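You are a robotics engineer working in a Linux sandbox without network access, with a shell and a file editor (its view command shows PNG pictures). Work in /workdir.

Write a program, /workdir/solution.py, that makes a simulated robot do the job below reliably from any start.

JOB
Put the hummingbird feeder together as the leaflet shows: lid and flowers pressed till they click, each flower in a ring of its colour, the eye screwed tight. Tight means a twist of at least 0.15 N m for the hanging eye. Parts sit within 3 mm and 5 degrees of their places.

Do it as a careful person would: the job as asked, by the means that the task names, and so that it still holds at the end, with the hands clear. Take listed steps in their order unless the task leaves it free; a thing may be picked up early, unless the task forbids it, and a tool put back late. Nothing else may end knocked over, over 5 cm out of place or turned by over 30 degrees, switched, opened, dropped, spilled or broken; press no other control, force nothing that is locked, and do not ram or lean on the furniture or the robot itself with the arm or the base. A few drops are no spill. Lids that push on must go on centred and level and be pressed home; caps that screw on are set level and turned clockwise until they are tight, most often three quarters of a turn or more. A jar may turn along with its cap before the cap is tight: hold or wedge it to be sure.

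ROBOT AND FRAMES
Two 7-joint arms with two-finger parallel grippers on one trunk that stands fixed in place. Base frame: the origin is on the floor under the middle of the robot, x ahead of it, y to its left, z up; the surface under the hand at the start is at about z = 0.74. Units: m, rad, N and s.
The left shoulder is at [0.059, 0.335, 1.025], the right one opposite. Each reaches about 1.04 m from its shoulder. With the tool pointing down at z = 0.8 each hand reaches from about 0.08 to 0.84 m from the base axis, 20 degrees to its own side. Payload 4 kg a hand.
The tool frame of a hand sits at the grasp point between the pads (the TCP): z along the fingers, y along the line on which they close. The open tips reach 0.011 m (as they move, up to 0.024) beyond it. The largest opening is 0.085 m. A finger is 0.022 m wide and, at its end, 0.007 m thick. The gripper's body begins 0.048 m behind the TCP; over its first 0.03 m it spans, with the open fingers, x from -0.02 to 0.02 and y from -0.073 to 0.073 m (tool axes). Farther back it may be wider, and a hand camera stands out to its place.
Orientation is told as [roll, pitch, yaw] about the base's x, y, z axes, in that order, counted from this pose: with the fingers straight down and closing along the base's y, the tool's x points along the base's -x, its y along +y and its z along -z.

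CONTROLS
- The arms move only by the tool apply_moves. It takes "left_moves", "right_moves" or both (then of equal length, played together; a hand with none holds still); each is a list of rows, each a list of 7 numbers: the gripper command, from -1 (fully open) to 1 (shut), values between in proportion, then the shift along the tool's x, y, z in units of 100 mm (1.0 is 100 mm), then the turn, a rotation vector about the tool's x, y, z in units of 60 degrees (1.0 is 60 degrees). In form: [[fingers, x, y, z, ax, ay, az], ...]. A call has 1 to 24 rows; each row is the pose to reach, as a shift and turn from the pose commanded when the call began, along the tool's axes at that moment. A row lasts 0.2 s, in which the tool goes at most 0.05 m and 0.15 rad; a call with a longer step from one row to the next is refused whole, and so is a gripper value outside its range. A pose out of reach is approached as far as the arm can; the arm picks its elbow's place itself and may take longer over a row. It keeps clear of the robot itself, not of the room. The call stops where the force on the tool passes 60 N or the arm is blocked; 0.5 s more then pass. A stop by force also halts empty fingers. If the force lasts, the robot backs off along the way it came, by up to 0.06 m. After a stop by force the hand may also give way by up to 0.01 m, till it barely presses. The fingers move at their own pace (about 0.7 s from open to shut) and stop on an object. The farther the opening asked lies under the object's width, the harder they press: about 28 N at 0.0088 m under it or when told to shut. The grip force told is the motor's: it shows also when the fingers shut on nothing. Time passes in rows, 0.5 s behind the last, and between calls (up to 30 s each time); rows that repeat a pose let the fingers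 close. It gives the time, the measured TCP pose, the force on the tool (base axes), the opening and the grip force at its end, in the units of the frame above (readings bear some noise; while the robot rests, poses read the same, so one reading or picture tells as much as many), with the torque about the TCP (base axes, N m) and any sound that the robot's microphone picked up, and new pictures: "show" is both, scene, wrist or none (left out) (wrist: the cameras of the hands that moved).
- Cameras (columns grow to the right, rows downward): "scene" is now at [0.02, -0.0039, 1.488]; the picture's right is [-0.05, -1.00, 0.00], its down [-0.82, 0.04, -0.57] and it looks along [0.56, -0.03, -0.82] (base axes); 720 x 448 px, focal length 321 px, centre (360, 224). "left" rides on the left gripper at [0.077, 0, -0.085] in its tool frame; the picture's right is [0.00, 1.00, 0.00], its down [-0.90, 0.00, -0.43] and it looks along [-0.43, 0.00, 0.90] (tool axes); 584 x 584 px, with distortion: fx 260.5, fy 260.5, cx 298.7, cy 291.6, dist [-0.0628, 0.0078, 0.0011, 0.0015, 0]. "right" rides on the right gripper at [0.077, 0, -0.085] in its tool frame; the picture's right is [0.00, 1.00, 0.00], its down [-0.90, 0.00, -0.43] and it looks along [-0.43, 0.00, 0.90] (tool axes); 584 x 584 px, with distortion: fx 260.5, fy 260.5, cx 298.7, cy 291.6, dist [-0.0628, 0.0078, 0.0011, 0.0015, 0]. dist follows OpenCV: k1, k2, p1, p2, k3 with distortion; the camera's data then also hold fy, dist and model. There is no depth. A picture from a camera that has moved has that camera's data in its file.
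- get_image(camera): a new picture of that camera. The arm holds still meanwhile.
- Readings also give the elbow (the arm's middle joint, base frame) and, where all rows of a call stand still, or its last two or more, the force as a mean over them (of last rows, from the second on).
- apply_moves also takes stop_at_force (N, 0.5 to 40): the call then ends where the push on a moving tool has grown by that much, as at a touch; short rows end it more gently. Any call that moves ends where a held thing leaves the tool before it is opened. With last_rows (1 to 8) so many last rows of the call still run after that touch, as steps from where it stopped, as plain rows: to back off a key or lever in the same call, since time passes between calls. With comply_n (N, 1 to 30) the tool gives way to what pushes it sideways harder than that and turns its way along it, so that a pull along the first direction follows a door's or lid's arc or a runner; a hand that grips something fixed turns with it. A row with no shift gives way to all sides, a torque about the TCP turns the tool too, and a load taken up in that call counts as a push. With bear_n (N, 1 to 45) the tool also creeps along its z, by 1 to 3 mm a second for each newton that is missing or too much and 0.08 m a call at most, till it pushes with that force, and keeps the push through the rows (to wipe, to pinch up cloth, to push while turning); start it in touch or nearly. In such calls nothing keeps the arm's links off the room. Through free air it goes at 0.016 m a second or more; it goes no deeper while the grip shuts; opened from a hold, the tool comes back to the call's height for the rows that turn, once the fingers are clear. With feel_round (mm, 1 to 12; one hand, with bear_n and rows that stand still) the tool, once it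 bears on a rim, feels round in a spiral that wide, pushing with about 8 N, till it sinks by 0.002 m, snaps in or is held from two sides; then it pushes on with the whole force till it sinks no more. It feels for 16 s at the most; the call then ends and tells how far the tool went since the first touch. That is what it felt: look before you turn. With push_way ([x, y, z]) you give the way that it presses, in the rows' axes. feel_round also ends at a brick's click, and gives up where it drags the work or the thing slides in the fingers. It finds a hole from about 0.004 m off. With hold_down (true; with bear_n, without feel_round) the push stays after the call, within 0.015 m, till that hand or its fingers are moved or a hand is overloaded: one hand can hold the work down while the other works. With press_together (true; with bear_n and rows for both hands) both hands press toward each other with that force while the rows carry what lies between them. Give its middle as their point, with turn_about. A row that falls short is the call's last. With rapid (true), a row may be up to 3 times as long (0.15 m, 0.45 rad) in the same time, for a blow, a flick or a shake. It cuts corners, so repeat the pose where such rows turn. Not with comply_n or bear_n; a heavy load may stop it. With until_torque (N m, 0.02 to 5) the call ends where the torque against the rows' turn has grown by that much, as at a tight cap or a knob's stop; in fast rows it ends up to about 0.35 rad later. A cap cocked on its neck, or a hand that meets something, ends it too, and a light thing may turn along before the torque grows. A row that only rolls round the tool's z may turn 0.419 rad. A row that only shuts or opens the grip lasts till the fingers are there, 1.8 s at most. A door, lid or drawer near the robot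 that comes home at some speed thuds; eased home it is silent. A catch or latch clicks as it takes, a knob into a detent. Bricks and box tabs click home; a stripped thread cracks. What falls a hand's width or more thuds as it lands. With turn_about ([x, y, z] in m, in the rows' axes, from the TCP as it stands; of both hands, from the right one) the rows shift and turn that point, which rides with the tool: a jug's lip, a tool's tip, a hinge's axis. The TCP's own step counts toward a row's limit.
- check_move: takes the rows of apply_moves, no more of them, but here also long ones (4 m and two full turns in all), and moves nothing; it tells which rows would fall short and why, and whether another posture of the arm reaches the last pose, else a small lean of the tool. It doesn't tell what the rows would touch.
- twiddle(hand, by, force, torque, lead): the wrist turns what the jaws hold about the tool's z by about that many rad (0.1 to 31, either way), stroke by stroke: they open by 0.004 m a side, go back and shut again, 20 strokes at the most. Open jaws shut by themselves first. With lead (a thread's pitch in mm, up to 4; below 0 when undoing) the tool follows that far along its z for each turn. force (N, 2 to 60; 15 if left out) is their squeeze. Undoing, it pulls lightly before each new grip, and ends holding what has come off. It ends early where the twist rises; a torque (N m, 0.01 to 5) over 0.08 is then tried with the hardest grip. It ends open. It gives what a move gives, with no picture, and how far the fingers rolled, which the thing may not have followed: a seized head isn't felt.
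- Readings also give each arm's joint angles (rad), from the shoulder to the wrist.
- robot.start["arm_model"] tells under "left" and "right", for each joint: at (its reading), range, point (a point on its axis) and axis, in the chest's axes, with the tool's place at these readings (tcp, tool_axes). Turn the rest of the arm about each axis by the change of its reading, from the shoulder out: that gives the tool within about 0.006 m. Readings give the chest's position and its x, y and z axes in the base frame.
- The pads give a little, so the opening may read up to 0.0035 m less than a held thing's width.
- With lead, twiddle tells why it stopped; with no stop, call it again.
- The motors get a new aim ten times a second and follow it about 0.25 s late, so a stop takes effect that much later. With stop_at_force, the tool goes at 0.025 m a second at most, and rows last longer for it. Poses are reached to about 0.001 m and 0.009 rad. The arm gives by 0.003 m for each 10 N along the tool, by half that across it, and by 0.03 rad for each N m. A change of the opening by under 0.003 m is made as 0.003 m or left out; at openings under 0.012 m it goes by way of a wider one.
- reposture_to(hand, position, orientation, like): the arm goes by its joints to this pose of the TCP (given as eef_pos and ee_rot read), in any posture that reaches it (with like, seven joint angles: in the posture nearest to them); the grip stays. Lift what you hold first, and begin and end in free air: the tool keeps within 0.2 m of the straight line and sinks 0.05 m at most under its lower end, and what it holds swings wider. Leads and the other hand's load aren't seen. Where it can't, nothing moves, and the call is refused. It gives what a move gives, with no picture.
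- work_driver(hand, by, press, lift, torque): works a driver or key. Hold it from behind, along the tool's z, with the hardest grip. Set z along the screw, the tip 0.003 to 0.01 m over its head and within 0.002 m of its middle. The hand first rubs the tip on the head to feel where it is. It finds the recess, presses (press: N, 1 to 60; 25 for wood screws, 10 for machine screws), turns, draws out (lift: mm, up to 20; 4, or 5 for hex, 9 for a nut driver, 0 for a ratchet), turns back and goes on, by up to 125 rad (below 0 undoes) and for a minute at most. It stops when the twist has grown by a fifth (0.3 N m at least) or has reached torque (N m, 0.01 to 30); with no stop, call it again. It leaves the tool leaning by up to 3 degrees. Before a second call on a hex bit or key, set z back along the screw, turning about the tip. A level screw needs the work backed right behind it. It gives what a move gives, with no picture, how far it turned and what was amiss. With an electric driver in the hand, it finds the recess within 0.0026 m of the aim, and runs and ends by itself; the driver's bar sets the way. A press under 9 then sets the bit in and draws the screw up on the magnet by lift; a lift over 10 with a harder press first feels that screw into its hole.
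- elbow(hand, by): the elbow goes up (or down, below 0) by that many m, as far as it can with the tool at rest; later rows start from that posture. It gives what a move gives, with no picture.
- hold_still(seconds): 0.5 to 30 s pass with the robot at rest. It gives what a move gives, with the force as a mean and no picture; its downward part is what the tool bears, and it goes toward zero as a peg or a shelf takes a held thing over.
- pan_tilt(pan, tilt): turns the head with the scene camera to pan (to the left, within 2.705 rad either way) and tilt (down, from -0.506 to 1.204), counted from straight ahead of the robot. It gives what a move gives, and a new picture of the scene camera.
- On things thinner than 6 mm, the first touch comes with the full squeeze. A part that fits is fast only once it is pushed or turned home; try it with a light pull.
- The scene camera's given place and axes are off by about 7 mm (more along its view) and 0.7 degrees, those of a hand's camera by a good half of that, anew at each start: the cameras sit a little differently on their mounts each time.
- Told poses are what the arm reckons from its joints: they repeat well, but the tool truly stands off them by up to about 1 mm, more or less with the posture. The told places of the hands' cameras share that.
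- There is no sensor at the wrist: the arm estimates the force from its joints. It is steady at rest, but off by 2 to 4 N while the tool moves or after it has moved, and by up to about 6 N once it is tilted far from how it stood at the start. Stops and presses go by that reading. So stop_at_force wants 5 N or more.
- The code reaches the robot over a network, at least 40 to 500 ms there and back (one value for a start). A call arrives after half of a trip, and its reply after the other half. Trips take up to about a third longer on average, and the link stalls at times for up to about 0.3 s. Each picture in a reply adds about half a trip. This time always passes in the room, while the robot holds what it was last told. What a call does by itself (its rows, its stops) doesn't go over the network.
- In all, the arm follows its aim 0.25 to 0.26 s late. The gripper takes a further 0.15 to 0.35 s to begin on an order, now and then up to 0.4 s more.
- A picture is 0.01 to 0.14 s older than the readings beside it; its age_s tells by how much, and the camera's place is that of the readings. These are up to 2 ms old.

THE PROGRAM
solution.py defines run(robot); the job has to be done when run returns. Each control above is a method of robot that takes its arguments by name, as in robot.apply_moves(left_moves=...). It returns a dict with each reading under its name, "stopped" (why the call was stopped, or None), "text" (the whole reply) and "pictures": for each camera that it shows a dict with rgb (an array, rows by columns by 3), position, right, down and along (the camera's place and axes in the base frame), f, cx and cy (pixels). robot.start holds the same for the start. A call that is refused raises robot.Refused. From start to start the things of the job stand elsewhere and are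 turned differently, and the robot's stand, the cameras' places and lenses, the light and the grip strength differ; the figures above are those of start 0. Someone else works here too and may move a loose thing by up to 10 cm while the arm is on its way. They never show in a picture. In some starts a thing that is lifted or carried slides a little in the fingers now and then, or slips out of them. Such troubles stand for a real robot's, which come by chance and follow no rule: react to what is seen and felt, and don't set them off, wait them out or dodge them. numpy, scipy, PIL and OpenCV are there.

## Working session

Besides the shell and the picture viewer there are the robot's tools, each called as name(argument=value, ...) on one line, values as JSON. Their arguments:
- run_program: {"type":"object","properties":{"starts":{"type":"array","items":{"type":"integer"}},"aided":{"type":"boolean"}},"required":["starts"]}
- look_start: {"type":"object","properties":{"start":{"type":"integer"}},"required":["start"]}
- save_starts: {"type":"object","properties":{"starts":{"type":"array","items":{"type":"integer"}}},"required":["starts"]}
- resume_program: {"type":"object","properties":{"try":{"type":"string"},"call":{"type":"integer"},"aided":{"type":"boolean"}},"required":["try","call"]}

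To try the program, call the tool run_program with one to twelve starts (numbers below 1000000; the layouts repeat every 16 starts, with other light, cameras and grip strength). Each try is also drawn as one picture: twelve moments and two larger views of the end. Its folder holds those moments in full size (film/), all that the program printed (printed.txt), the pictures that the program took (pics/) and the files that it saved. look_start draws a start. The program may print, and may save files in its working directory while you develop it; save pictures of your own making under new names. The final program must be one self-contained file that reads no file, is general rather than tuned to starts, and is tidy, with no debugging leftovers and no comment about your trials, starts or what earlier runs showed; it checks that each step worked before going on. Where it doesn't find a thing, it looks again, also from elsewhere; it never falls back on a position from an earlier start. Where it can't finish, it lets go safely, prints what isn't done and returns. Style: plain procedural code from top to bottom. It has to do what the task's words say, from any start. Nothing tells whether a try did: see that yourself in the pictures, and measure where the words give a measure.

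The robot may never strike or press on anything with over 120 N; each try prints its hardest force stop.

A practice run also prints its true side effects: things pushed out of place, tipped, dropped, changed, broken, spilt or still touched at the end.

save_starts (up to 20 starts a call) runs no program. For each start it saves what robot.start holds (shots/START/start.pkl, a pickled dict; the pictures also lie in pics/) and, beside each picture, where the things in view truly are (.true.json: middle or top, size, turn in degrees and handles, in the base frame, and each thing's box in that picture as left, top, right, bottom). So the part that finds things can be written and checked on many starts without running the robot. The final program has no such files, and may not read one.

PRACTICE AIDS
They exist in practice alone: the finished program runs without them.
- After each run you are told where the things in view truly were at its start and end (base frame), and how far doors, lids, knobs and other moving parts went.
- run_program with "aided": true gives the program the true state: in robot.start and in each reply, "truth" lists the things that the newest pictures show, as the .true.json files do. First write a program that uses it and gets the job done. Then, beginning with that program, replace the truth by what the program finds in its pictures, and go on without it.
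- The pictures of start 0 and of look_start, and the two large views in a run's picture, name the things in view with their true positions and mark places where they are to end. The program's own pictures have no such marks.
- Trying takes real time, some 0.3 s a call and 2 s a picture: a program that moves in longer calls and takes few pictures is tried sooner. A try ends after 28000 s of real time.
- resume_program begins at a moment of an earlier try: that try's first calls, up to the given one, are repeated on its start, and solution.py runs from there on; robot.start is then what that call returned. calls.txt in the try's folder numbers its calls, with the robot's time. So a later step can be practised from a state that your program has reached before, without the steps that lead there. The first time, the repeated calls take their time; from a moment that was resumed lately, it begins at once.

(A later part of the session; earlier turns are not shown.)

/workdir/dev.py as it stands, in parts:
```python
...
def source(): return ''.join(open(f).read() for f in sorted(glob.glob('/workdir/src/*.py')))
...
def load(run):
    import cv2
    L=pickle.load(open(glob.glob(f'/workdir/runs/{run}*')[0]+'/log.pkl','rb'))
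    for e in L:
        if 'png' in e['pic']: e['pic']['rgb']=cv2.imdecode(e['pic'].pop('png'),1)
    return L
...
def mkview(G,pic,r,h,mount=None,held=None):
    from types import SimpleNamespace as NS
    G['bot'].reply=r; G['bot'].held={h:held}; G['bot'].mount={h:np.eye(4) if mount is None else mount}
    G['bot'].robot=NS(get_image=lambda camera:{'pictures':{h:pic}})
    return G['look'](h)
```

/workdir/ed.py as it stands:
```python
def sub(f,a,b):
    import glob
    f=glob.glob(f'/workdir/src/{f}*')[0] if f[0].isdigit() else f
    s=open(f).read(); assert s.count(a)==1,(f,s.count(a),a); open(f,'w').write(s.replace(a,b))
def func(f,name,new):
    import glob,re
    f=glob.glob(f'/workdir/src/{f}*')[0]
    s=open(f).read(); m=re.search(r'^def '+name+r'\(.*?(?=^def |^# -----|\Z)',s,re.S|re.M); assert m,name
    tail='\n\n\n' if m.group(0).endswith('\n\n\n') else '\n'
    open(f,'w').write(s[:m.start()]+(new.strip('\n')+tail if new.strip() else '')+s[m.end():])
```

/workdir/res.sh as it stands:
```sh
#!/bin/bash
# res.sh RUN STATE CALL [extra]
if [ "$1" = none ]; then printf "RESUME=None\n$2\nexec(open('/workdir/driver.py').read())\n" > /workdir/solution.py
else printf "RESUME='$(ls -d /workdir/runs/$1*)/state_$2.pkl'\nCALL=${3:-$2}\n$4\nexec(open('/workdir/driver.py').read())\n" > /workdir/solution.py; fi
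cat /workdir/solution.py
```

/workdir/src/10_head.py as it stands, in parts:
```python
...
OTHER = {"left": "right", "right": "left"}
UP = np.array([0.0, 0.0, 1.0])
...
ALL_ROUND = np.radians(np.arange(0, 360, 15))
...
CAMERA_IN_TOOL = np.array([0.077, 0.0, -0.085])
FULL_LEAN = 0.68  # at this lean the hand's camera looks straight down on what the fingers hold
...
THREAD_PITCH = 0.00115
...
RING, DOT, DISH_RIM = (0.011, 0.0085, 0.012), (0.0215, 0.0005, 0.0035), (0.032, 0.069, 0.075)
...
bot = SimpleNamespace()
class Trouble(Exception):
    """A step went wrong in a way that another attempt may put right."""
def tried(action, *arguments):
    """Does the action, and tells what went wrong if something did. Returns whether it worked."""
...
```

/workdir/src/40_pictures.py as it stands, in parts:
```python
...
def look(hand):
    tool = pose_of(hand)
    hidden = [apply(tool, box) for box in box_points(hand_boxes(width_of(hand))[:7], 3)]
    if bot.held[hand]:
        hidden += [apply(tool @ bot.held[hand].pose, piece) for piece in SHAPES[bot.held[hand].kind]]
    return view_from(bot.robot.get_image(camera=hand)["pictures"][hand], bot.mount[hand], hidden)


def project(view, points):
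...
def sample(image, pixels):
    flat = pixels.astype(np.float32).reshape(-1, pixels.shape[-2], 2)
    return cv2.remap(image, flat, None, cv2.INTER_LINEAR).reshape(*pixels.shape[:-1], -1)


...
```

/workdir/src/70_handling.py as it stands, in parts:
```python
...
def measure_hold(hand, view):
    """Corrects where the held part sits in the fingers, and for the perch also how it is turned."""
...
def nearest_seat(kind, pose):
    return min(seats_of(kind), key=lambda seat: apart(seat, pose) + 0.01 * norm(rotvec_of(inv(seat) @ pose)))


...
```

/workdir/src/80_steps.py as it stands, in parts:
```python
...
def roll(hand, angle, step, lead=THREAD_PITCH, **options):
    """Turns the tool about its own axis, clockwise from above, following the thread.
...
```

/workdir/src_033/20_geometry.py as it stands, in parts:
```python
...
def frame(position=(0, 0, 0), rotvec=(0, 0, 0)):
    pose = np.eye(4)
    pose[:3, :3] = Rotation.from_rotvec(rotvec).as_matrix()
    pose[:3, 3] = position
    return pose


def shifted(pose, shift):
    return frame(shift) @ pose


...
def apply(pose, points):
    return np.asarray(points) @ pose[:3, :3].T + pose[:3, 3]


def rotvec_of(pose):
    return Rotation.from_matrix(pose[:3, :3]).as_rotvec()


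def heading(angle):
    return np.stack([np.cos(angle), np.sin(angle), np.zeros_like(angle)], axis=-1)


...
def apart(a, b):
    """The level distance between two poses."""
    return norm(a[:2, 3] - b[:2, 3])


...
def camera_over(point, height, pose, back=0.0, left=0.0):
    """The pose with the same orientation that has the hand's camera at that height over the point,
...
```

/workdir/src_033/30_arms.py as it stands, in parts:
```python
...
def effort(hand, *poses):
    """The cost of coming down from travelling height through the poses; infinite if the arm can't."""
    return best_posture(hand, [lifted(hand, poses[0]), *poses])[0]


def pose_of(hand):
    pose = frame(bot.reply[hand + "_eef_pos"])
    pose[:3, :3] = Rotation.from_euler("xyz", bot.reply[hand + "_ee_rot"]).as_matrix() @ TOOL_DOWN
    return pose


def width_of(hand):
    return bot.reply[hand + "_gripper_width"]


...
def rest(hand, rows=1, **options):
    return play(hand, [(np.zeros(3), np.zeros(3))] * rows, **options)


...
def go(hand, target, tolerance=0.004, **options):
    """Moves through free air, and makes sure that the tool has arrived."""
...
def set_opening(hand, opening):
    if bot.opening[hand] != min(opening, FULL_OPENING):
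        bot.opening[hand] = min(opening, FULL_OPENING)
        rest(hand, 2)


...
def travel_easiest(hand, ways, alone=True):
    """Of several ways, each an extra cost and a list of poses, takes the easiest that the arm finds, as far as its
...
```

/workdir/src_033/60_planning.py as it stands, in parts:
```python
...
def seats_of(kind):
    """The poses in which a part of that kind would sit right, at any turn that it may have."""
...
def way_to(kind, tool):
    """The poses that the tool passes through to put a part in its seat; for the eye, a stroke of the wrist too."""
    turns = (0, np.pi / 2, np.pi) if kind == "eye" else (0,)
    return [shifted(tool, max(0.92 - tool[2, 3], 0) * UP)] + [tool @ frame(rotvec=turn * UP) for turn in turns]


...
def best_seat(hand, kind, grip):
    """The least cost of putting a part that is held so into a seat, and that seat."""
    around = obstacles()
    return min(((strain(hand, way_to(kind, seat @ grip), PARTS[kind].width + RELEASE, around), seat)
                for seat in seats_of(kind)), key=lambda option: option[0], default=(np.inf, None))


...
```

```bash
cd /workdir && python - <<'E'
from ed import *
func('70','aim_at_seat','''
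def ways_past_feeder(hand, way, farther):
    """Ways that first take the hand's camera to where it sees the feeder past the held part, each with an extra
    cost for what stays hidden."""
    view, outline = look(hand), apply(bot.feeder, np.vstack([r * heading(ALL_ROUND) for r in (0.04, 0.055, 0.07)]))
    least = (0.23 if bot.held[hand].kind == "lid" else 0.11) - 0.25 * (FULL_LEAN - np.arcsin(way[0][2, 0]))
    for turn, extra in product(np.arange(-1.5, 1.6, 0.5), (0, 0.05, 0.1)):
        aside = (max(least, 0) + farther + extra) * heading(turn)
        pose = camera_over(bot.feeder[:3, 3], apply(way[0], CAMERA_IN_TOOL)[2], way[0], *aside[:2])
        seen = sample(view.image, project(view, apply(pose_of(hand) @ inv(pose), outline + RING[0] * UP))[None])
        yield abs(turn) + 40 * extra + 15 * (1 - seen[..., 3].mean()), [pose] + way


def aim_at_seat(hand):
    """Carries the held part to the feeder, and measures both from there. Returns the tool's pose for the seat."""
    held = bot.held[hand]
    for farther in (0, 0.01, 0.04, 0.07):
        cost, seat = best_seat(hand, held.kind, inv(held.pose))
        if not np.isfinite(cost):
            raise Trouble(f"the {hand} hand can't reach a free seat for the {held.kind}")
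        travel_easiest(hand, list(ways_past_feeder(hand, way_to(held.kind, seat @ inv(held.pose)), farther)))
        view = look(hand)
        measure_hold(hand, view)
        if tried(follow_feeder, view) and seats_of(held.kind) and apart(nearest_seat(held.kind, seat), seat) < 0.015:
            return nearest_seat(held.kind, seat) @ inv(held.pose)
    raise Trouble("the feeder can't be measured")
''')
E
cat > t_aim2.py <<'E'
import sys,glob,os
exec(open('dev.py').read()); exec(source())
G=globals()
for run_ in sys.argv[1:]:
    L=load(run_)
    for i,e in enumerate(L):
        if not e['tag'].startswith('aim '): continue
        h=e['h']; v=mkview(G,e['pic'],e['r'],h,e['mount'],e['held']); bot.feeder=e['feeder']; bot.ports={}
        kind=e['held'].kind
        seat=nearest_seat(kind,frame(bot.feeder[:3,3])@frame(rotvec=rotvec_of(pose_of(h)@e['held'].pose)))
        way=way_to(kind,seat@inv(e['held'].pose))
        W=list(ways_past_feeder(h,way,0)); keys=list(product(np.arange(-1.5, 1.6, 0.5), (0, 0.05, 0.1)))
        c=[x+effort(h,*p) for x,p in W]; k=int(np.argmin(c))
        print(run_,i,kind,h,'turn %.1f extra %.2f'%keys[k],'hidden %.2f'%((W[k][0]-abs(keys[k][0])-40*keys[k][1])/15),'hidden0 %.2f'%(W[9][0]/15),'effort %.1f %.1f'%(effort(h,*W[k][1]),effort(h,*W[9][1])))
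E
python t_aim2.py 033_start13 033_start7 033_start15
```

```text
033_start13 19 lid left turn -0.5 extra 0.00 hidden 0.00 hidden0 0.00 effort 3.9 inf
033_start13 33 yellow flower left turn 0.0 extra 0.00 hidden 0.00 hidden0 0.00 effort 0.3 0.3
033_start13 39 yellow flower left turn 0.0 extra 0.00 hidden 0.01 hidden0 0.01 effort 0.2 0.2
033_start13 45 yellow flower left turn 0.0 extra 0.00 hidden 0.00 hidden0 0.00 effort 0.1 0.1
033_start13 51 white flower right turn 0.0 extra 0.00 hidden 0.01 hidden0 0.01 effort 0.1 0.1
033_start13 57 white flower right turn 0.0 extra 0.00 hidden 0.01 hidden0 0.01 effort 1.0 1.0
033_start13 63 white flower left turn 0.0 extra 0.00 hidden 0.01 hidden0 0.01 effort 0.7 0.7
033_start13 69 perch right turn 1.5 extra 0.10 hidden 0.27 hidden0 0.14 effort 1.3 inf
033_start13 81 perch left turn 0.0 extra 0.00 hidden 0.11 hidden0 0.11 effort 1.6 1.6
033_start7 19 lid left turn 0.0 extra 0.00 hidden 0.00 hidden0 0.00 effort 2.1 2.1
033_start7 35 yellow flower right turn 0.0 extra 0.00 hidden 0.01 hidden0 0.01 effort 0.6 0.6
033_start7 41 yellow flower right turn 0.0 extra 0.00 hidden 0.01 hidden0 0.01 effort 0.2 0.2
033_start7 47 yellow flower left turn 0.0 extra 0.00 hidden 0.01 hidden0 0.01 effort 1.3 1.3
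033_start7 57 white flower right turn 0.0 extra 0.00 hidden 0.01 hidden0 0.01 effort 0.2 0.2
033_start7 63 white flower left turn 0.0 extra 0.00 hidden 0.01 hidden0 0.01 effort 0.1 0.1
033_start7 69 white flower right turn 0.0 extra 0.00 hidden 0.01 hidden0 0.01 effort 0.8 0.8
033_start7 75 perch right turn 0.0 extra 0.00 hidden 0.11 hidden0 0.11 effort 1.0 1.0
033_start7 83 spacer right turn 0.0 extra 0.00 hidden 0.02 hidden0 0.02 effort 0.3 0.3
033_start7 89 moat left turn 0.0 extra 0.00 hidden 0.15 hidden0 0.15 effort 0.4 0.4
033_start7 95 eye left turn 0.0 extra 0.00 hidden 0.00 hidden0 0.00 effort 3.4 3.4
033_start15 19 lid left turn 0.0 extra 0.00 hidden 0.00 hidden0 0.00 effort 0.9 0.9
033_start15 33 yellow flower left turn 0.0 extra 0.00 hidden 0.00 hidden0 0.00 effort 0.6 0.6
033_start15 39 yellow flower left turn 0.0 extra 0.00 hidden 0.00 hidden0 0.00 effort 0.2 0.2
033_start15 45 yellow flower left turn 0.0 extra 0.00 hidden 0.00 hidden0 0.00 effort 0.2 0.2
033_start15 51 white flower left turn 0.0 extra 0.00 hidden 0.01 hidden0 0.01 effort 0.1 0.1
033_start15 57 white flower left turn 0.0 extra 0.00 hidden 0.00 hidden0 0.00 effort 1.2 1.2
033_start15 93 white flower right turn 0.0 extra 0.00 hidden 0.03 hidden0 0.03 effort 0.2 0.2
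033_start15 99 perch left turn -0.5 extra 0.00 hidden 0.23 hidden0 0.10 effort 1.1 inf
033_start15 111 perch right turn 0.0 extra 0.00 hidden 0.12 hidden0 0.12 effort 0.4 0.4
033_start15 117 spacer left turn 0.0 extra 0.00 hidden 0.00 hidden0 0.00 effort 1.7 1.7
033_start15 123 moat right turn 0.0 extra 0.00 hidden 0.15 hidden0 0.15 effort 0.3 0.3
033_start15 129 eye left turn 0.0 extra 0.00 hidden 0.00 hidden0 0.00 effort 3.3 3.3
```

```bash
cd /workdir && cat > h_strip.py <<'E'
def HOOK():
    f=G['screw_down']
    def g(hand):
        f(hand)
        print('  screwed; now over-torque'); 
        def show(s):
            r=bot.reply; o=OTHER[hand]
            print('   ',s,'w',r[hand+'_gripper_width'],'T',r[hand+'_ft_torque'],'F',r[hand+'_ft_force'],'| holder',r[o+'_ft_force'],r[o+'_ft_torque'],r[o+'_eef_pos'],r.get('heard'))
        def pic():
            t=P.get_image(camera='scene'); print('    truth',[(x['name'][:9],x['centre'],x['yaw']) for x in t['truth'] if x['name'] in('hanging eye','red feeder lid')])
        pic()
        set_opening(hand,0.045); roll(hand,-np.pi,0.4,lead=0) if 0 else None
        roll(hand,-0.5,0.2,lead=0); set_opening(hand,0); show('shut'); pic()
        for i in range(12):
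            roll(hand,0.08,0.04); rest(hand,3); show(i)
            if i%4==3: pic()
    G['screw_down']=g
E
./res.sh 033_start12 534 534 "DEV_TRIES=1;exec(open('/workdir/h_strip.py').read())"
```

```text
RESUME='/workdir/runs/033_start12/state_534.pkl'
CALL=534
DEV_TRIES=1;exec(open('/workdir/h_strip.py').read())
exec(open('/workdir/driver.py').read())
```

resume_program(try="033_start12", call=534, aided=true)

```text
start 12: the program ran to its end; ended at 1621 s after 186 calls; force stops 0; side effects: none; picture: runs/035_start12/film.png
truly, at the start (base frame, m): feeder dish middle [0.53, 0.009, 0.8], turned 153.0 degrees; perch ring middle [0.44, -0.233, 0.746], turned -169.0 degrees; spacer tube middle [0.642, -0.228, 0.757], turned -126.0 degrees; ant moat middle [0.74, -0.328, 0.752], turned 0.0 degrees; red feeder lid middle [0.536, 0.263, 0.752], turned -147.0 degrees; yellow feeder flower middle [0.769, -0.08, 0.752], turned -89.0 degrees; white feeder flower middle [0.546, 0.421, 0.752], turned -9.0 degrees; yellow feeder flower middle [0.757, 0.368, 0.752], turned -161.0 degrees; white feeder flower middle [0.684, -0.002, 0.752], turned 169.0 degrees; yellow feeder flower middle [0.716, -0.064, 0.752], turned 99.0 degrees; white feeder flower middle [0.782, 0.003, 0.752], turned -120.0 degrees; hanging eye middle [0.657, -0.32, 0.749], turned 107.0 degrees; flower rack middle [0.71, 0.22, 0.748], turned -90.0 degrees; lamp crown middle [0.5, -0.475, 0.776], turned -90.0 degrees
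truly, at the end (base frame, m): perch ring middle [0.537, 0.013, 0.782], turned -48.0 degrees; ant moat middle [0.536, 0.013, 0.837], turned 11.0 degrees; red feeder lid middle [0.536, 0.012, 0.778], turned -48.0 degrees; yellow feeder flower middle [0.569, -0.025, 0.777], turned 43.0 degrees; white feeder flower middle [0.585, 0.022, 0.777], turned 3.0 degrees; yellow feeder flower middle [0.551, 0.06, 0.777], turned 76.0 degrees; white feeder flower middle [0.52, -0.035, 0.777], turned -88.0 degrees; yellow feeder flower middle [0.487, 0.002, 0.777], turned 111.0 degrees; white feeder flower middle [0.502, 0.05, 0.777], turned -154.0 degrees; hanging eye middle [0.536, 0.012, 0.872], turned 107.0 degrees; lamp crown middle [0.5, -0.475, 0.776], turned -90.0 degrees
, 0.873], 143.0)]
     roll 0.08 stroke 13 [0.5357 0.0122 0.8992] [-2.2, -1.1, -1.1] [0.22, -0.15, 0.41] 0.0059 False
    4 w 0.0059 T [0.21, -0.12, 0.26] F [-2.6, -1.1, -1.0] | holder [-1.7, -1.8, 29.8] [0.3, 0.06, -0.03] [0.5472, -0.0395, 0.811] None
     roll 0.08 stroke 13 [0.536  0.0121 0.8992] [-0.4, 0.8, -0.9] [-0.11, -0.35, 0.41] 0.0059 False
    5 w 0.0059 T [-0.08, -0.28, 0.23] F [1.1, 0.6, -1.1] | holder [-1.6, -2.0, 30.0] [0.3, 0.08, -0.06] [0.5474, -0.0395, 0.811] None
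     roll 0.08 stroke 13 [0.5358 0.0123 0.8992] [1.7, -0.9, -0.2] [0.04, -0.06, 0.24] 0.0059 False
    6 w 0.0059 T [0.04, -0.05, 0.1] F [1.4, -0.6, -0.3] | holder [-1.4, -1.5, 29.9] [0.3, 0.09, -0.06] [0.5474, -0.0394, 0.811] None
     roll 0.08 stroke 13 [0.5358 0.0123 0.8992] [1.8, 0.0, -1.3] [-0.14, 0.05, 0.36] 0.0059 False
    7 w 0.0059 T [-0.14, 0.02, 0.21] F [1.5, 0.1, -1.2] | holder [-1.6, -1.6, 29.9] [0.29, 0.09, -0.11] [0.5475, -0.0394, 0.8111] None
    truth [('red feede', [0.536, 0.013, 0.778], -47.0), ('hanging e', [0.536, 0.013, 0.872], 126.0)]
     roll 0.08 stroke 13 [0.5358 0.0123 0.8991] [1.6, -0.9, 0.0] [0.16, -0.15, 0.23] 0.0059 False
    8 w 0.0059 T [0.14, -0.14, 0.05] F [1.5, -0.8, -0.1] | holder [-1.4, -1.4, 30.0] [0.28, 0.12, -0.12] [0.5475, -0.0394, 0.811] None
     roll 0.08 stroke 13 [0.5359 0.0122 0.8992] [2.4, -0.3, -1.0] [-0.23, -0.26, 0.23] 0.0059 False
    9 w 0.0059 T [-0.22, -0.27, 0.05] F [2.2, -0.1, -1.0] | holder [-1.3, -1.4, 29.8] [0.3, 0.15, -0.15] [0.5476, -0.0394, 0.811] None
     roll 0.08 stroke 13 [0.5359 0.0123 0.8991] [2.8, -1.3, -1.2] [0.13, -0.22, 0.55] 0.0059 False
    10 w 0.0059 T [0.13, -0.22, 0.39] F [2.7, -1.0, -1.2] | holder [-1.6, -1.3, 30.2] [0.27, 0.12, -0.21] [0.5475, -0.0394, 0.811] None
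     roll 0.08 stroke 13 [0.5359 0.0122 0.8991] [2.3, -0.4, -1.4] [-0.1, -0.19, 0.65] 0.0063 False
    11 w 0.0063 T [-0.05, -0.25, 0.39] F [2.3, -0.7, -1.2] | holder [-1.6, -1.3, 30.1] [0.27, 0.17, -0.19] [0.5474, -0.0393, 0.811] None
    truth [('red feede', [0.536, 0.013, 0.778], -48.0), ('hanging e', [0.536, 0.013, 0.872], 108.0)]
  on feeder eye at [0.534 0.013 0.872] tilt 0 turn 108 | err [-2.1  0.7 -0.3] true tilt 0 yaw 107.0 111111
The eye is in place.
The feeder is complete.
FINAL [('per', 1, 782, 0, 0), ('moa', 1, 837, 0), ('lid', 0, 778, 0), ('yel', 50, 777, 0), ('yel', 50, 777, 0), ('yel', 50, 777, 0), ('whi', 50, 777, 0), ('whi', 50, 777, 0), ('whi', 51, 777, 0), ('eye', 0, 872, 0)]
cpu 4.989204898 clock 1620.8 calls 720
```

```bash
cd /workdir && grep -v "match " runs/035_start12/printed.txt | cut -c1-200 | head -42
```

```text
== #534 t=1205 eye
  examine True eye at [ 0.658 -0.321  0.75 ] tilt 108 turn 107 | err [ 1.5 -1.1  1. ] true tilt 108 yaw 107.0
  pick right b-162 l-17
  again eye at [ 0.658 -0.32   0.75 ] tilt 108 turn 107 | err [ 1.1 -0.2  1. ] true tilt 108 yaw 107.0
  width 0.0259
  held eye at [0.455 0.012 0.894] tilt 0 turn 179 | err [0.5 0.1 1.2] true tilt 0 yaw 179.0 moved [ 0. -0. -0.]
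  aim left b-1 l0 lid at [0.533 0.009 0.778] tilt 0 turn -47 | err [-1.4  0.5  0. ] true tilt 0 yaw -47.0
    #581 1312.4 apply l p [0.5337, 0.0093, 0.906] F [-0.2, -1.0, 1.1] w 0.0056 42.8 {'stop_at_force': 7} stopped in row 5 (left hand): FORCE 
  lower above 1.4
    #588 1328.5 apply r p [0.5454, -0.0427, 0.812] F [-0.2, -2.0, 1.8] w 0.0433 0.0 {'stop_at_force': 7} stopped in row 7 (right hand): FORCE 
    #590 1348.4 apply l p [0.5346, 0.0105, 0.9064] F [1.3, 4.9, 7.3] w 0.0056 42.5 {'bear_n': 8, 'feel_round': 4}  {'the left tool went since the first touch': [0.0008, 0.001, 0.0002]}
    #591 1349.8 apply l p [0.5347, 0.0114, 0.9058] F [-1.1, 1.7, 0.0] w 0.0056 42.9 {'stop_at_force': 7} stopped in row 3 (left hand): FORCE 
    #668 1531.2 apply l p [0.5351, 0.0118, 0.8986] F [1.0, 1.1, -2.2] w 0.0056 42.9 {'until_torque': 0.35} stopped in row 4 (left hand): the torque grew by the amount asked 
     roll 3.14 stroke 12 [0.5351 0.0118 0.8986] [1.0, 1.1, -2.2] [-0.05, -0.21, -0.01] 0.0056 True
    #670 1535.8 apply l p [0.5355, 0.0117, 0.8987] F [0.0, 0.8, -0.2] w 0.02 0.1 {'until_torque': 0.35} stopped in row 9 (left hand): the torque grew by the amount asked 
     roll 0.70 stroke 12 [0.5355 0.0117 0.8987] [0.0, 0.8, -0.2] [-0.12, -0.04, 0.21] 0.02 True
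  screwed; now over-torque
    truth [('red feede', [0.536, 0.013, 0.778], -47.0), ('hanging e', [0.536, 0.012, 0.873], 145.0)]
    shut w 0.0059 T [-0.07, -0.04, 0.18] F [-1.4, 0.6, 0.9] | holder [-0.5, -1.9, 29.3] [0.29, 0.05, 0.11] [0.5473, -0.0397, 0.8111] None
    truth [('red feede', [0.536, 0.013, 0.778], -47.0), ('hanging e', [0.536, 0.012, 0.873], 161.0)]
     roll 0.08 stroke 13 [0.5357 0.0121 0.8992] [1.7, 0.4, -0.8] [-0.15, -0.12, 0.05] 0.0059 False
    0 w 0.0059 T [-0.14, -0.11, -0.02] F [2.1, 0.6, -0.9] | holder [-0.9, -2.1, 29.6] [0.31, 0.03, 0.08] [0.5472, -0.0397, 0.8111] None
     roll 0.08 stroke 13 [0.5357 0.0122 0.8992] [2.1, 0.8, -0.2] [-0.12, -0.05, 0.12] 0.0059 False
    1 w 0.0059 T [-0.13, -0.04, 0.07] F [2.1, 1.0, -0.2] | holder [-1.1, -2.0, 29.8] [0.28, 0.02, 0.05] [0.5471, -0.0396, 0.811] None
     roll 0.08 stroke 13 [0.5356 0.0122 0.8992] [1.3, 1.2, -0.1] [-0.17, -0.09, 0.29] 0.0059 False
    2 w 0.0059 T [-0.19, -0.09, 0.18] F [1.3, 1.5, 0.0] | holder [-1.3, -2.0, 30.1] [0.27, 0.01, 0.03] [0.547, -0.0396, 0.811] None
     roll 0.08 stroke 13 [0.5355 0.0122 0.8992] [1.4, 0.6, 0.5] [-0.11, -0.02, 0.34] 0.0059 False
    3 w 0.0059 T [-0.07, -0.03, 0.22] F [1.3, 0.6, 0.6] | holder [-1.4, -1.9, 29.9] [0.29, 0.04, 0.01] [0.547, -0.0396, 0.811] None
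    truth [('red feede', [0.535, 0.013, 0.778], -47.0), ('hanging e', [0.535, 0.013, 0.873], 143.0)]
     roll 0.08 stroke 13 [0.5357 0.0122 0.8992] [-2.2, -1.1, -1.1] [0.22, -0.15, 0.41] 0.0059 False
    4 w 0.0059 T [0.21, -0.12, 0.26] F [-2.6, -1.1, -1.0] | holder [-1.7, -1.8, 29.8] [0.3, 0.06, -0.03] [0.5472, -0.0395, 0.811] None
     roll 0.08 stroke 13 [0.536  0.0121 0.8992] [-0.4, 0.8, -0.9] [-0.11, -0.35, 0.41] 0.0059 False
    5 w 0.0059 T [-0.08, -0.28, 0.23] F [1.1, 0.6, -1.1] | holder [-1.6, -2.0, 30.0] [0.3, 0.08, -0.06] [0.5474, -0.0395, 0.811] None
     roll 0.08 stroke 13 [0.5358 0.0123 0.8992] [1.7, -0.9, -0.2] [0.04, -0.06, 0.24] 0.0059 False
    6 w 0.0059 T [0.04, -0.05, 0.1] F [1.4, -0.6, -0.3] | holder [-1.4, -1.5, 29.9] [0.3, 0.09, -0.06] [0.5474, -0.0394, 0.811] None
     roll 0.08 stroke 13 [0.5358 0.0123 0.8992] [1.8, 0.0, -1.3] [-0.14, 0.05, 0.36] 0.0059 False
    7 w 0.0059 T [-0.14, 0.02, 0.21] F [1.5, 0.1, -1.2] | holder [-1.6, -1.6, 29.9] [0.29, 0.09, -0.11] [0.5475, -0.0394, 0.8111] None
    truth [('red feede', [0.536, 0.013, 0.778], -47.0), ('hanging e', [0.536, 0.013, 0.872], 126.0)]
     roll 0.08 stroke 13 [0.5358 0.0123 0.8991] [1.6, -0.9, 0.0] [0.16, -0.15, 0.23] 0.0059 False
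    8 w 0.0059 T [0.14, -0.14, 0.05] F [1.5, -0.8, -0.1] | holder [-1.4, -1.4, 30.0] [0.28, 0.12, -0.12] [0.5475, -0.0394, 0.811] None
     roll 0.08 stroke 13 [0.5359 0.0122 0.8992] [2.4, -0.3, -1.0] [-0.23, -0.26, 0.23] 0.0059 False
    9 w 0.0059 T [-0.22, -0.27, 0.05] F [2.2, -0.1, -1.0] | holder [-1.3, -1.4, 29.8] [0.3, 0.15, -0.15] [0.5476, -0.0394, 0.811] None
```

```bash
cd /workdir && cat > h_strip.py <<'E'
def HOOK():
    def g(hand):
        start=pose_of(hand); o=OTHER[hand]
        def back(stroke):
            set_opening(hand, 0.045); roll(hand, -np.pi, 0.4, lead=0)
            go(hand, shifted(start, -min(stroke, 12) * THREAD_PITCH / 2 * UP), tolerance=0.0006)
        def held():
            r=bot.reply
            return r[o+'_ft_torque'][2]+np.cross((pose_of(o)-start)[:3,3],r[o+'_ft_force'])[2]
        for stroke in range(1,12):
            roll(hand,np.pi,0.25); print('  stroke',stroke,'held %.2f'%held(),width_of(hand)); back(stroke)
            if stroke<11: set_opening(hand,0)
        N=31; free=[]
        for i in range(N):
            roll(hand,np.pi/N,0.05,lead=0); free.append(bot.reply[hand+'_ft_torque'][2])
        back(11); print('  free',free)
        for stroke in (12,13,14):
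            set_opening(hand,0); rows=[]
            for i in range(N):
                roll(hand,np.pi/N,0.05); r=bot.reply; T=r[hand+'_ft_torque'][2]; s=''
                if stroke>12 and i%2==0 or i%6==0:
                    t=P.get_image(camera='scene'); s=[x['yaw'] for x in t['truth'] if x['name'] in('hanging eye','red feeder lid')]
                print('   ',stroke,i,'w',r[hand+'_gripper_width'],'T %.2f net %.2f'%(T,T-free[i]),'held %.2f'%held(),r[o+'_ft_torque'][2],s,r.get('heard') or '')
                if width_of(hand)>0.028: break
            if width_of(hand)>0.028: break
            back(stroke)
        set_opening(hand,0.045)
    G['screw_down']=g
    G['roll']=_roll0
_roll0=None
E
sed -i 's/^    G\[.roll.\]=_roll0//; s/^_roll0=None//' h_strip.py
sed -i "s/^    _wrap('roll'.*$/    if 'HOOK' not in G: &/; s/if 'HOOK' not in G:     _wrap/if 'HOOK' not in G: _wrap/" driver.py; grep -n "_wrap('roll'" driver.py | cut -c1-60
```

```text
67:    if 'HOOK' not in G: _wrap('roll',before=lambda *a,**k
```

resume_program(try="033_start12", call=534, aided=true)

```text
start 12: the program ran to its end; ended at 1801 s after 331 calls; force stops 0; side effects: none; picture: runs/036_start12/film.png
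truly, at the start (base frame, m): feeder dish middle [0.53, 0.009, 0.8], turned 153.0 degrees; perch ring middle [0.44, -0.233, 0.746], turned -169.0 degrees; spacer tube middle [0.642, -0.228, 0.757], turned -126.0 degrees; ant moat middle [0.74, -0.328, 0.752], turned 0.0 degrees; red feeder lid middle [0.536, 0.263, 0.752], turned -147.0 degrees; yellow feeder flower middle [0.769, -0.08, 0.752], turned -89.0 degrees; white feeder flower middle [0.546, 0.421, 0.752], turned -9.0 degrees; yellow feeder flower middle [0.757, 0.368, 0.752], turned -161.0 degrees; white feeder flower middle [0.684, -0.002, 0.752], turned 169.0 degrees; yellow feeder flower middle [0.716, -0.064, 0.752], turned 99.0 degrees; white feeder flower middle [0.782, 0.003, 0.752], turned -120.0 degrees; hanging eye middle [0.657, -0.32, 0.749], turned 107.0 degrees; flower rack middle [0.71, 0.22, 0.748], turned -90.0 degrees; lamp crown middle [0.5, -0.475, 0.776], turned -90.0 degrees
truly, at the end (base frame, m): perch ring middle [0.557, 0.03, 0.782], turned -33.0 degrees; ant moat middle [0.559, 0.031, 0.837], turned 24.0 degrees; red feeder lid middle [0.558, 0.03, 0.778], turned -34.0 degrees; yellow feeder flower middle [0.599, 0.002, 0.776], turned 65.0 degrees; white feeder flower middle [0.603, 0.052, 0.776], turned 17.0 degrees; yellow feeder flower middle [0.562, 0.08, 0.776], turned 90.0 degrees; white feeder flower middle [0.554, -0.02, 0.776], turned -108.0 degrees; yellow feeder flower middle [0.513, 0.009, 0.776], turned 125.0 degrees; white feeder flower middle [0.517, 0.058, 0.776], turned -140.0 degrees; hanging eye middle [0.558, 0.03, 0.872], turned 69.0 degrees; lamp crown middle [0.5, -0.475, 0.776], turned -90.0 degrees
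approached as far as the arm can': "row 1 (row 1: the arm can't take that pose from this posture; short by 0.0 m and 0.07 rad)"}
    14 0 w 0.0111 T 0.37 net 0.39 held -0.42 -0.17 [-71.0, 32.0] 
    14 1 w 0.0085 T 0.08 net 0.00 held -0.36 -0.15  
    14 2 w 0.0078 T 0.09 net 0.08 held -0.19 -0.01 [-72.0, 30.0] 
    #795 1690.0 apply l p [0.5354, 0.0093, 0.8991] F [-0.3, 0.9, -0.7] w 0.0 33.1  stopped in row 3 (left hand): the held thing left the tool 
    14 3 w 0.0 T -0.11 net -0.19 held -0.44 -0.18  
    14 4 w 0.0 T -0.13 net -0.09 held -0.41 -0.14 [-73.0, 29.0] 
    14 5 w 0.0 T -0.15 net -0.13 held -0.39 -0.12  
    14 6 w 0.0 T 0.03 net 0.15 held -0.39 -0.12 [-73.0, 30.0] 
    14 7 w 0.0 T -0.11 net -0.17 held -0.45 -0.16  
    14 8 w 0.0 T -0.09 net -0.07 held -0.43 -0.14 [-72.0, 30.0] 
    14 9 w 0.0 T 0.16 net 0.24 held -0.44 -0.14  
    14 10 w 0.0 T 0.18 net 0.14 held -0.44 -0.12 [-72.0, 31.0] 
    14 11 w 0.0 T 0.05 net 0.13 held -0.45 -0.12  
    14 12 w 0.0 T -0.01 net 0.01 held -0.43 -0.11 [-72.0, 31.0] 
    14 13 w 0.0 T -0.06 net -0.22 held -0.42 -0.1  
    14 14 w 0.0 T 0.11 net 0.10 held -0.47 -0.12 [-71.0, 32.0] 
    14 15 w 0.0 T -0.17 net -0.22 held -0.44 -0.1  
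    14 16 w 0.0 T -0.04 net -0.13 held -0.44 -0.11 [-71.0, 32.0] 
    14 17 w 0.0 T -0.07 net -0.11 held -0.43 -0.11  
    14 18 w 0.0 T 0.03 net 0.08 held -0.44 -0.12 [-70.0, 32.0] 
    14 19 w 0.0 T -0.01 net -0.15 held -0.43 -0.12  
    14 20 w 0.0 T -0.02 net 0.05 held -0.45 -0.15 [-70.0, 33.0] 
    14 21 w 0.0 T 0.00 net 0.04 held -0.42 -0.14  
    14 22 w 0.0 T -0.06 net -0.11 held -0.41 -0.12 [-70.0, 33.0] 
    14 23 w 0.0 T 0.00 net -0.12 held -0.43 -0.14  
    14 24 w 0.0 T 0.05 net -0.03 held -0.43 -0.14 [-69.0, 34.0] 
    14 25 w 0.0 T -0.08 net -0.04 held -0.42 -0.14  
    14 26 w 0.0 T -0.07 net -0.10 held -0.47 -0.18 [-69.0, 34.0] 
    14 27 w 0.0 T -0.05 net -0.06 held -0.41 -0.14  
    14 28 w 0.0 T 0.05 net -0.02 held -0.42 -0.15 [-68.0, 34.0] 
    14 29 w 0.0 T -0.04 net -0.04 held -0.42 -0.15  
    14 30 w 0.0 T -0.33 net -0.38 held -0.44 -0.17 [-68.0, 35.0] 
  on feeder eye at [0.557 0.03  0.872] tilt 0 turn 70 | err [-1.1  0.5 -0.2] true tilt 0 yaw 69.0 111111
The eye is in place.
The feeder is complete.
FINAL [('per', 1, 782, 0, 1), ('moa', 1, 837, 0), ('lid', 0, 778, 0), ('yel', 50, 776, 0), ('yel', 50, 776, 0), ('yel', 50, 776, 0), ('whi', 50, 776, 0), ('whi', 50, 776, 0), ('whi', 50, 776, 0), ('eye', 0, 872, 0)]
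cpu 5.275307258 clock 1800.8 calls 865
```

```bash
cd /workdir && grep -v "match " runs/036_start12/printed.txt | cut -c1-200 | sed -n '8,100p'
```

```text
    #580 1310.6 apply l p [0.5343, 0.0092, 0.9054] F [0.3, 0.2, 0.4] w 0.0056 42.3 {'stop_at_force': 7} stopped in row 5 (left hand): FORCE 
  lower above 0.8
    #587 1326.7 apply r p [0.5455, -0.0431, 0.812] F [0.0, -1.3, 3.2] w 0.0433 0.1 {'stop_at_force': 7} stopped in row 7 (right hand): FORCE 
    #589 1346.7 apply l p [0.5349, 0.0077, 0.9066] F [3.7, 8.8, 8.0] w 0.0056 42.4 {'bear_n': 8, 'feel_round': 4}  {'the left tool went since the first touch': [0.0007, -0.0016, 0.0011]}
    #590 1348.0 apply l p [0.5355, 0.0093, 0.9063] F [1.4, 2.8, -0.4] w 0.0056 42.0 {'stop_at_force': 7} stopped in row 3 (left hand): FORCE 
  stroke 1 held 0.10 0.0056
  stroke 2 held 0.00 0.0056
  stroke 3 held -0.00 0.0059
  stroke 4 held -0.00 0.0059
  stroke 5 held 0.05 0.0059
  stroke 6 held 0.04 0.0056
  stroke 7 held -0.04 0.0059
  stroke 8 held 0.18 0.0056
  stroke 9 held -0.01 0.0059
  stroke 10 held -0.02 0.0059
  stroke 11 held 0.07 0.0059
  free [-0.02, 0.08, 0.01, 0.08, -0.04, -0.02, -0.12, 0.06, -0.02, -0.08, 0.04, -0.08, -0.02, 0.16, 0.01, 0.05, 0.09, 0.04, -0.05, 0.14, -0.07, -0.04, 0.05, 0.12, 0.08, -0.04, 0.03, 0.01, 0.07, 0.0, 0
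    12 0 w 0.0059 T 0.07 net 0.09 held -0.14 -0.01 [-47.0, -9.0] 
    12 1 w 0.0059 T 0.00 net -0.08 held -0.17 -0.03  
    12 2 w 0.0059 T -0.15 net -0.16 held -0.15 -0.02  
    12 3 w 0.0059 T 0.02 net -0.06 held -0.18 -0.03  
    12 4 w 0.0059 T -0.18 net -0.14 held -0.18 -0.03  
    12 5 w 0.0059 T 0.16 net 0.18 held -0.13 0.0  
    12 6 w 0.0059 T -0.12 net 0.00 held -0.13 0.01 [-47.0, -44.0] 
    12 7 w 0.0059 T -0.09 net -0.15 held -0.15 0.0  
    12 8 w 0.0059 T -0.09 net -0.07 held -0.15 0.01  
    12 9 w 0.0059 T -0.17 net -0.09 held -0.13 0.02  
    12 10 w 0.0059 T -0.09 net -0.13 held -0.13 0.04  
    12 11 w 0.0059 T -0.03 net 0.05 held -0.13 0.02  
    12 12 w 0.0059 T -0.01 net 0.01 held -0.13 0.03 [-46.0, -79.0] 
    12 13 w 0.0059 T -0.04 net -0.20 held -0.10 0.07  
    12 14 w 0.0059 T -0.02 net -0.03 held -0.11 0.06  
    12 15 w 0.0059 T -0.11 net -0.16 held -0.11 0.07  
    12 16 w 0.0059 T -0.13 net -0.22 held -0.13 0.05  
    12 17 w 0.0059 T 0.05 net 0.01 held -0.12 0.07  
    12 18 w 0.0059 T 0.11 net 0.16 held -0.11 0.07 [-46.0, -114.0] 
    12 19 w 0.0059 T 0.17 net 0.03 held -0.10 0.08  
    12 20 w 0.0059 T 0.04 net 0.11 held -0.12 0.07  
    12 21 w 0.0059 T -0.09 net -0.05 held -0.08 0.11  
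    12 22 w 0.0059 T -0.09 net -0.14 held -0.09 0.09  
    12 23 w 0.0059 T 0.06 net -0.06 held -0.10 0.1  
    12 24 w 0.0059 T 0.00 net -0.08 held -0.11 0.08 [-46.0, -149.0] 
    12 25 w 0.0059 T -0.20 net -0.16 held -0.09 0.1  
    12 26 w 0.0059 T -0.13 net -0.16 held -0.07 0.12  
    12 27 w 0.0059 T 0.03 net 0.02 held -0.09 0.11  
    12 28 w 0.0059 T 0.05 net -0.02 held -0.09 0.11  
    12 29 w 0.0059 T -0.06 net -0.06 held -0.10 0.1  
    12 30 w 0.0059 T -0.10 net -0.15 held -0.13 0.07 [-46.0, 176.0] 
    13 0 w 0.0059 T 0.12 net 0.14 held -0.27 -0.08 [-46.0, 171.0] 
    13 1 w 0.0059 T 0.19 net 0.11 held -0.33 -0.13  
    13 2 w 0.0059 T 0.16 net 0.15 held -0.37 -0.17 [-47.0, 160.0] 
    13 3 w 0.0059 T 0.27 net 0.19 held -0.37 -0.17  
    13 4 w 0.0059 T 0.33 net 0.37 held -0.43 -0.21 [-47.0, 148.0] 
    13 5 w 0.0059 T 0.33 net 0.35 held -0.44 -0.23  
    13 6 w 0.0059 T 0.40 net 0.52 held -0.44 -0.24 [-47.0, 137.0] 
    13 7 w 0.0059 T 0.28 net 0.22 held -0.49 -0.3  
    13 8 w 0.0059 T 0.40 net 0.42 held -0.54 -0.36 [-48.0, 126.0] 
    13 9 w 0.0059 T 0.51 net 0.59 held -0.57 -0.39  
    13 10 w 0.0059 T 0.63 net 0.59 held -0.61 -0.41 [-48.0, 115.0] 
    13 11 w 0.0063 T 0.58 net 0.66 held -0.63 -0.42  
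    13 12 w 0.0063 T 0.81 net 0.83 held -0.67 -0.43 [-49.0, 104.0] 
    13 13 w 0.0063 T 0.61 net 0.45 held -0.69 -0.44  
    13 14 w 0.0063 T 0.62 net 0.61 held -0.72 -0.45 [-51.0, 93.0] 
    13 15 w 0.0063 T 0.91 net 0.86 held -0.74 -0.44  
    13 16 w 0.0067 T 0.97 net 0.88 held -0.78 -0.45 [-52.0, 82.0] 
    13 17 w 0.0067 T 0.84 net 0.80 held -0.77 -0.43  
    13 18 w 0.0081 T 0.97 net 1.02 held -0.77 -0.39 [-54.0, 74.0] 
    13 19 w 0.0089 T 1.04 net 0.90 held -0.78 -0.36  
    13 20 w 0.0092 T 1.18 net 1.25 held -0.87 -0.41 [-56.0, 66.0] 
    13 21 w 0.01 T 1.13 net 1.17 held -0.79 -0.3  
    13 22 w 0.01 T 0.97 net 0.92 held -0.69 -0.15 [-62.0, 56.0] 
    13 23 w 0.01 T 0.85 net 0.73 held -0.37 0.14  
    13 24 w 0.0096 T 0.87 net 0.79 held -0.49 0.12 [-73.0, 43.0] 
    13 25 w 0.01 T 1.01 net 1.05 held -0.70 0.02  
    13 26 w 0.0107 T 1.27 net 1.24 held -0.83 -0.05 [-80.0, 34.0] 
    13 27 w 0.0111 T 1.25 net 1.24 held -0.68 0.02  
    13 28 w 0.0115 T 1.21 net 1.14 held -0.72 -0.01 [-84.0, 25.0] 
    13 29 w 0.0126 T 1.31 net 1.31 held -0.90 -0.17  
    13 30 w 0.0137 T 1.36 net 1.31 held -0.83 -0.12 [-86.0, 18.0] 
    #785 1674.5 apply l p [0.5407, -0.0, 0.9013] F [0.0, 0.9, -0.2] w 0.0451 0.0   {'left hand out of reach, approached as far as the arm can': "row 1 (row 1: the arm can't take that pose from this po
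    14 0 w 0.0111 T 0.37 net 0.39 held -0.42 -0.17 [-71.0, 32.0] 
    14 1 w 0.0085 T 0.08 net 0.00 held -0.36 -0.15  
    14 2 w 0.0078 T 0.09 net 0.08 held -0.19 -0.01 [-72.0, 30.0] 
    #795 1690.0 apply l p [0.5354, 0.0093, 0.8991] F [-0.3, 0.9, -0.7] w 0.0 33.1  stopped in row 3 (left hand): the held thing left the tool 
    14 3 w 0.0 T -0.11 net -0.19 held -0.44 -0.18  
    14 4 w 0.0 T -0.13 net -0.09 held -0.41 -0.14 [-73.0, 29.0] 
    14 5 w 0.0 T -0.15 net -0.13 held -0.39 -0.12  
    14 6 w 0.0 T 0.03 net 0.15 held -0.39 -0.12 [-73.0, 30.0] 
    14 7 w 0.0 T -0.11 net -0.17 held -0.45 -0.16  
    14 8 w 0.0 T -0.09 net -0.07 held -0.43 -0.14 [-72.0, 30.0] 
    14 9 w 0.0 T 0.16 net 0.24 held -0.44 -0.14  
    14 10 w 0.0 T 0.18 net 0.14 held -0.44 -0.12 [-72.0, 31.0] 
    14 11 w 0.0 T 0.05 net 0.13 held -0.45 -0.12  
```

```bash
cd /workdir && grep -h "roll 0.70.*False" runs/03[23]_*/printed.txt | sed 's/.*\] \[\(.*\)\] 0.0.*/\1/' | awk -F, '{print $3}' | tr '\n' ' '; echo; grep "roll .*True" runs/03[23]_*/printed.txt | sed 's/printed.txt: *//;s/runs.//' | awk '{print $1,$2,$4,$(NF-2),$(NF-1)}' | column -c 200
```

```text
 0.07  0.1  -0.24 bash: column: command not found
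```

```bash
cd /workdir && grep "roll .*True" runs/03[23]_*/printed.txt | sed 's/printed.txt: *//;s/runs.//' | awk '{printf "%s %s %s %s %s | ", $1,$2,$4,$(NF-2),$(NF-1)} NR%4==0{print ""}'
```

```text
032_start2/roll 3.14 12 0.05] 0.0055 | 032_start2/roll 0.70 12 -0.05] 0.0121 | 032_start5/roll 3.14 12 -0.18] 0.0054 | 032_start5/roll 0.70 12 0.45] 0.0065 | 
032_start6/roll 3.14 12 0.15] 0.0059 | 032_start6/roll 0.70 12 0.59] 0.0128 | 033_start0/roll 3.14 12 -0.21] 0.0056 | 033_start0/roll 0.70 12 0.32] 0.0121 | 
033_start10/roll 3.14 14 -0.03] 0.006 | 033_start10/roll 0.70 14 0.28] 0.0124 | 033_start11/roll 3.14 1 -0.12] 0.0055 | 033_start11/roll 3.14 12 0.05] 0.0055 | 
033_start11/roll 0.70 12 0.46] 0.0125 | 033_start12/roll 3.14 11 0.1] 0.0059 | 033_start12/roll 3.14 12 -0.24] 0.0059 | 033_start12/roll 0.70 12 0.31] 0.01 | 
033_start15/roll 3.14 12 -0.18] 0.0056 | 033_start15/roll 0.70 12 0.05] 0.0109 | 033_start4/roll 3.14 12 0.09] 0.0061 | 033_start4/roll 0.70 12 0.33] 0.0122 | 
033_start7/roll 3.14 12 0.09] 0.006 | 033_start7/roll 0.70 12 0.78] 0.0069 | 033_start8/roll 3.14 0 0.11] 0.0059 | 033_start8/roll 3.14 12 -0.53] 0.0059 | 
033_start8/roll 0.70 12 0.28] 0.0136 | 033_start9/roll 3.14 12 -0.14] 0.0059 | 033_start9/roll 0.70 12 0.52] 0.0121 | 
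```

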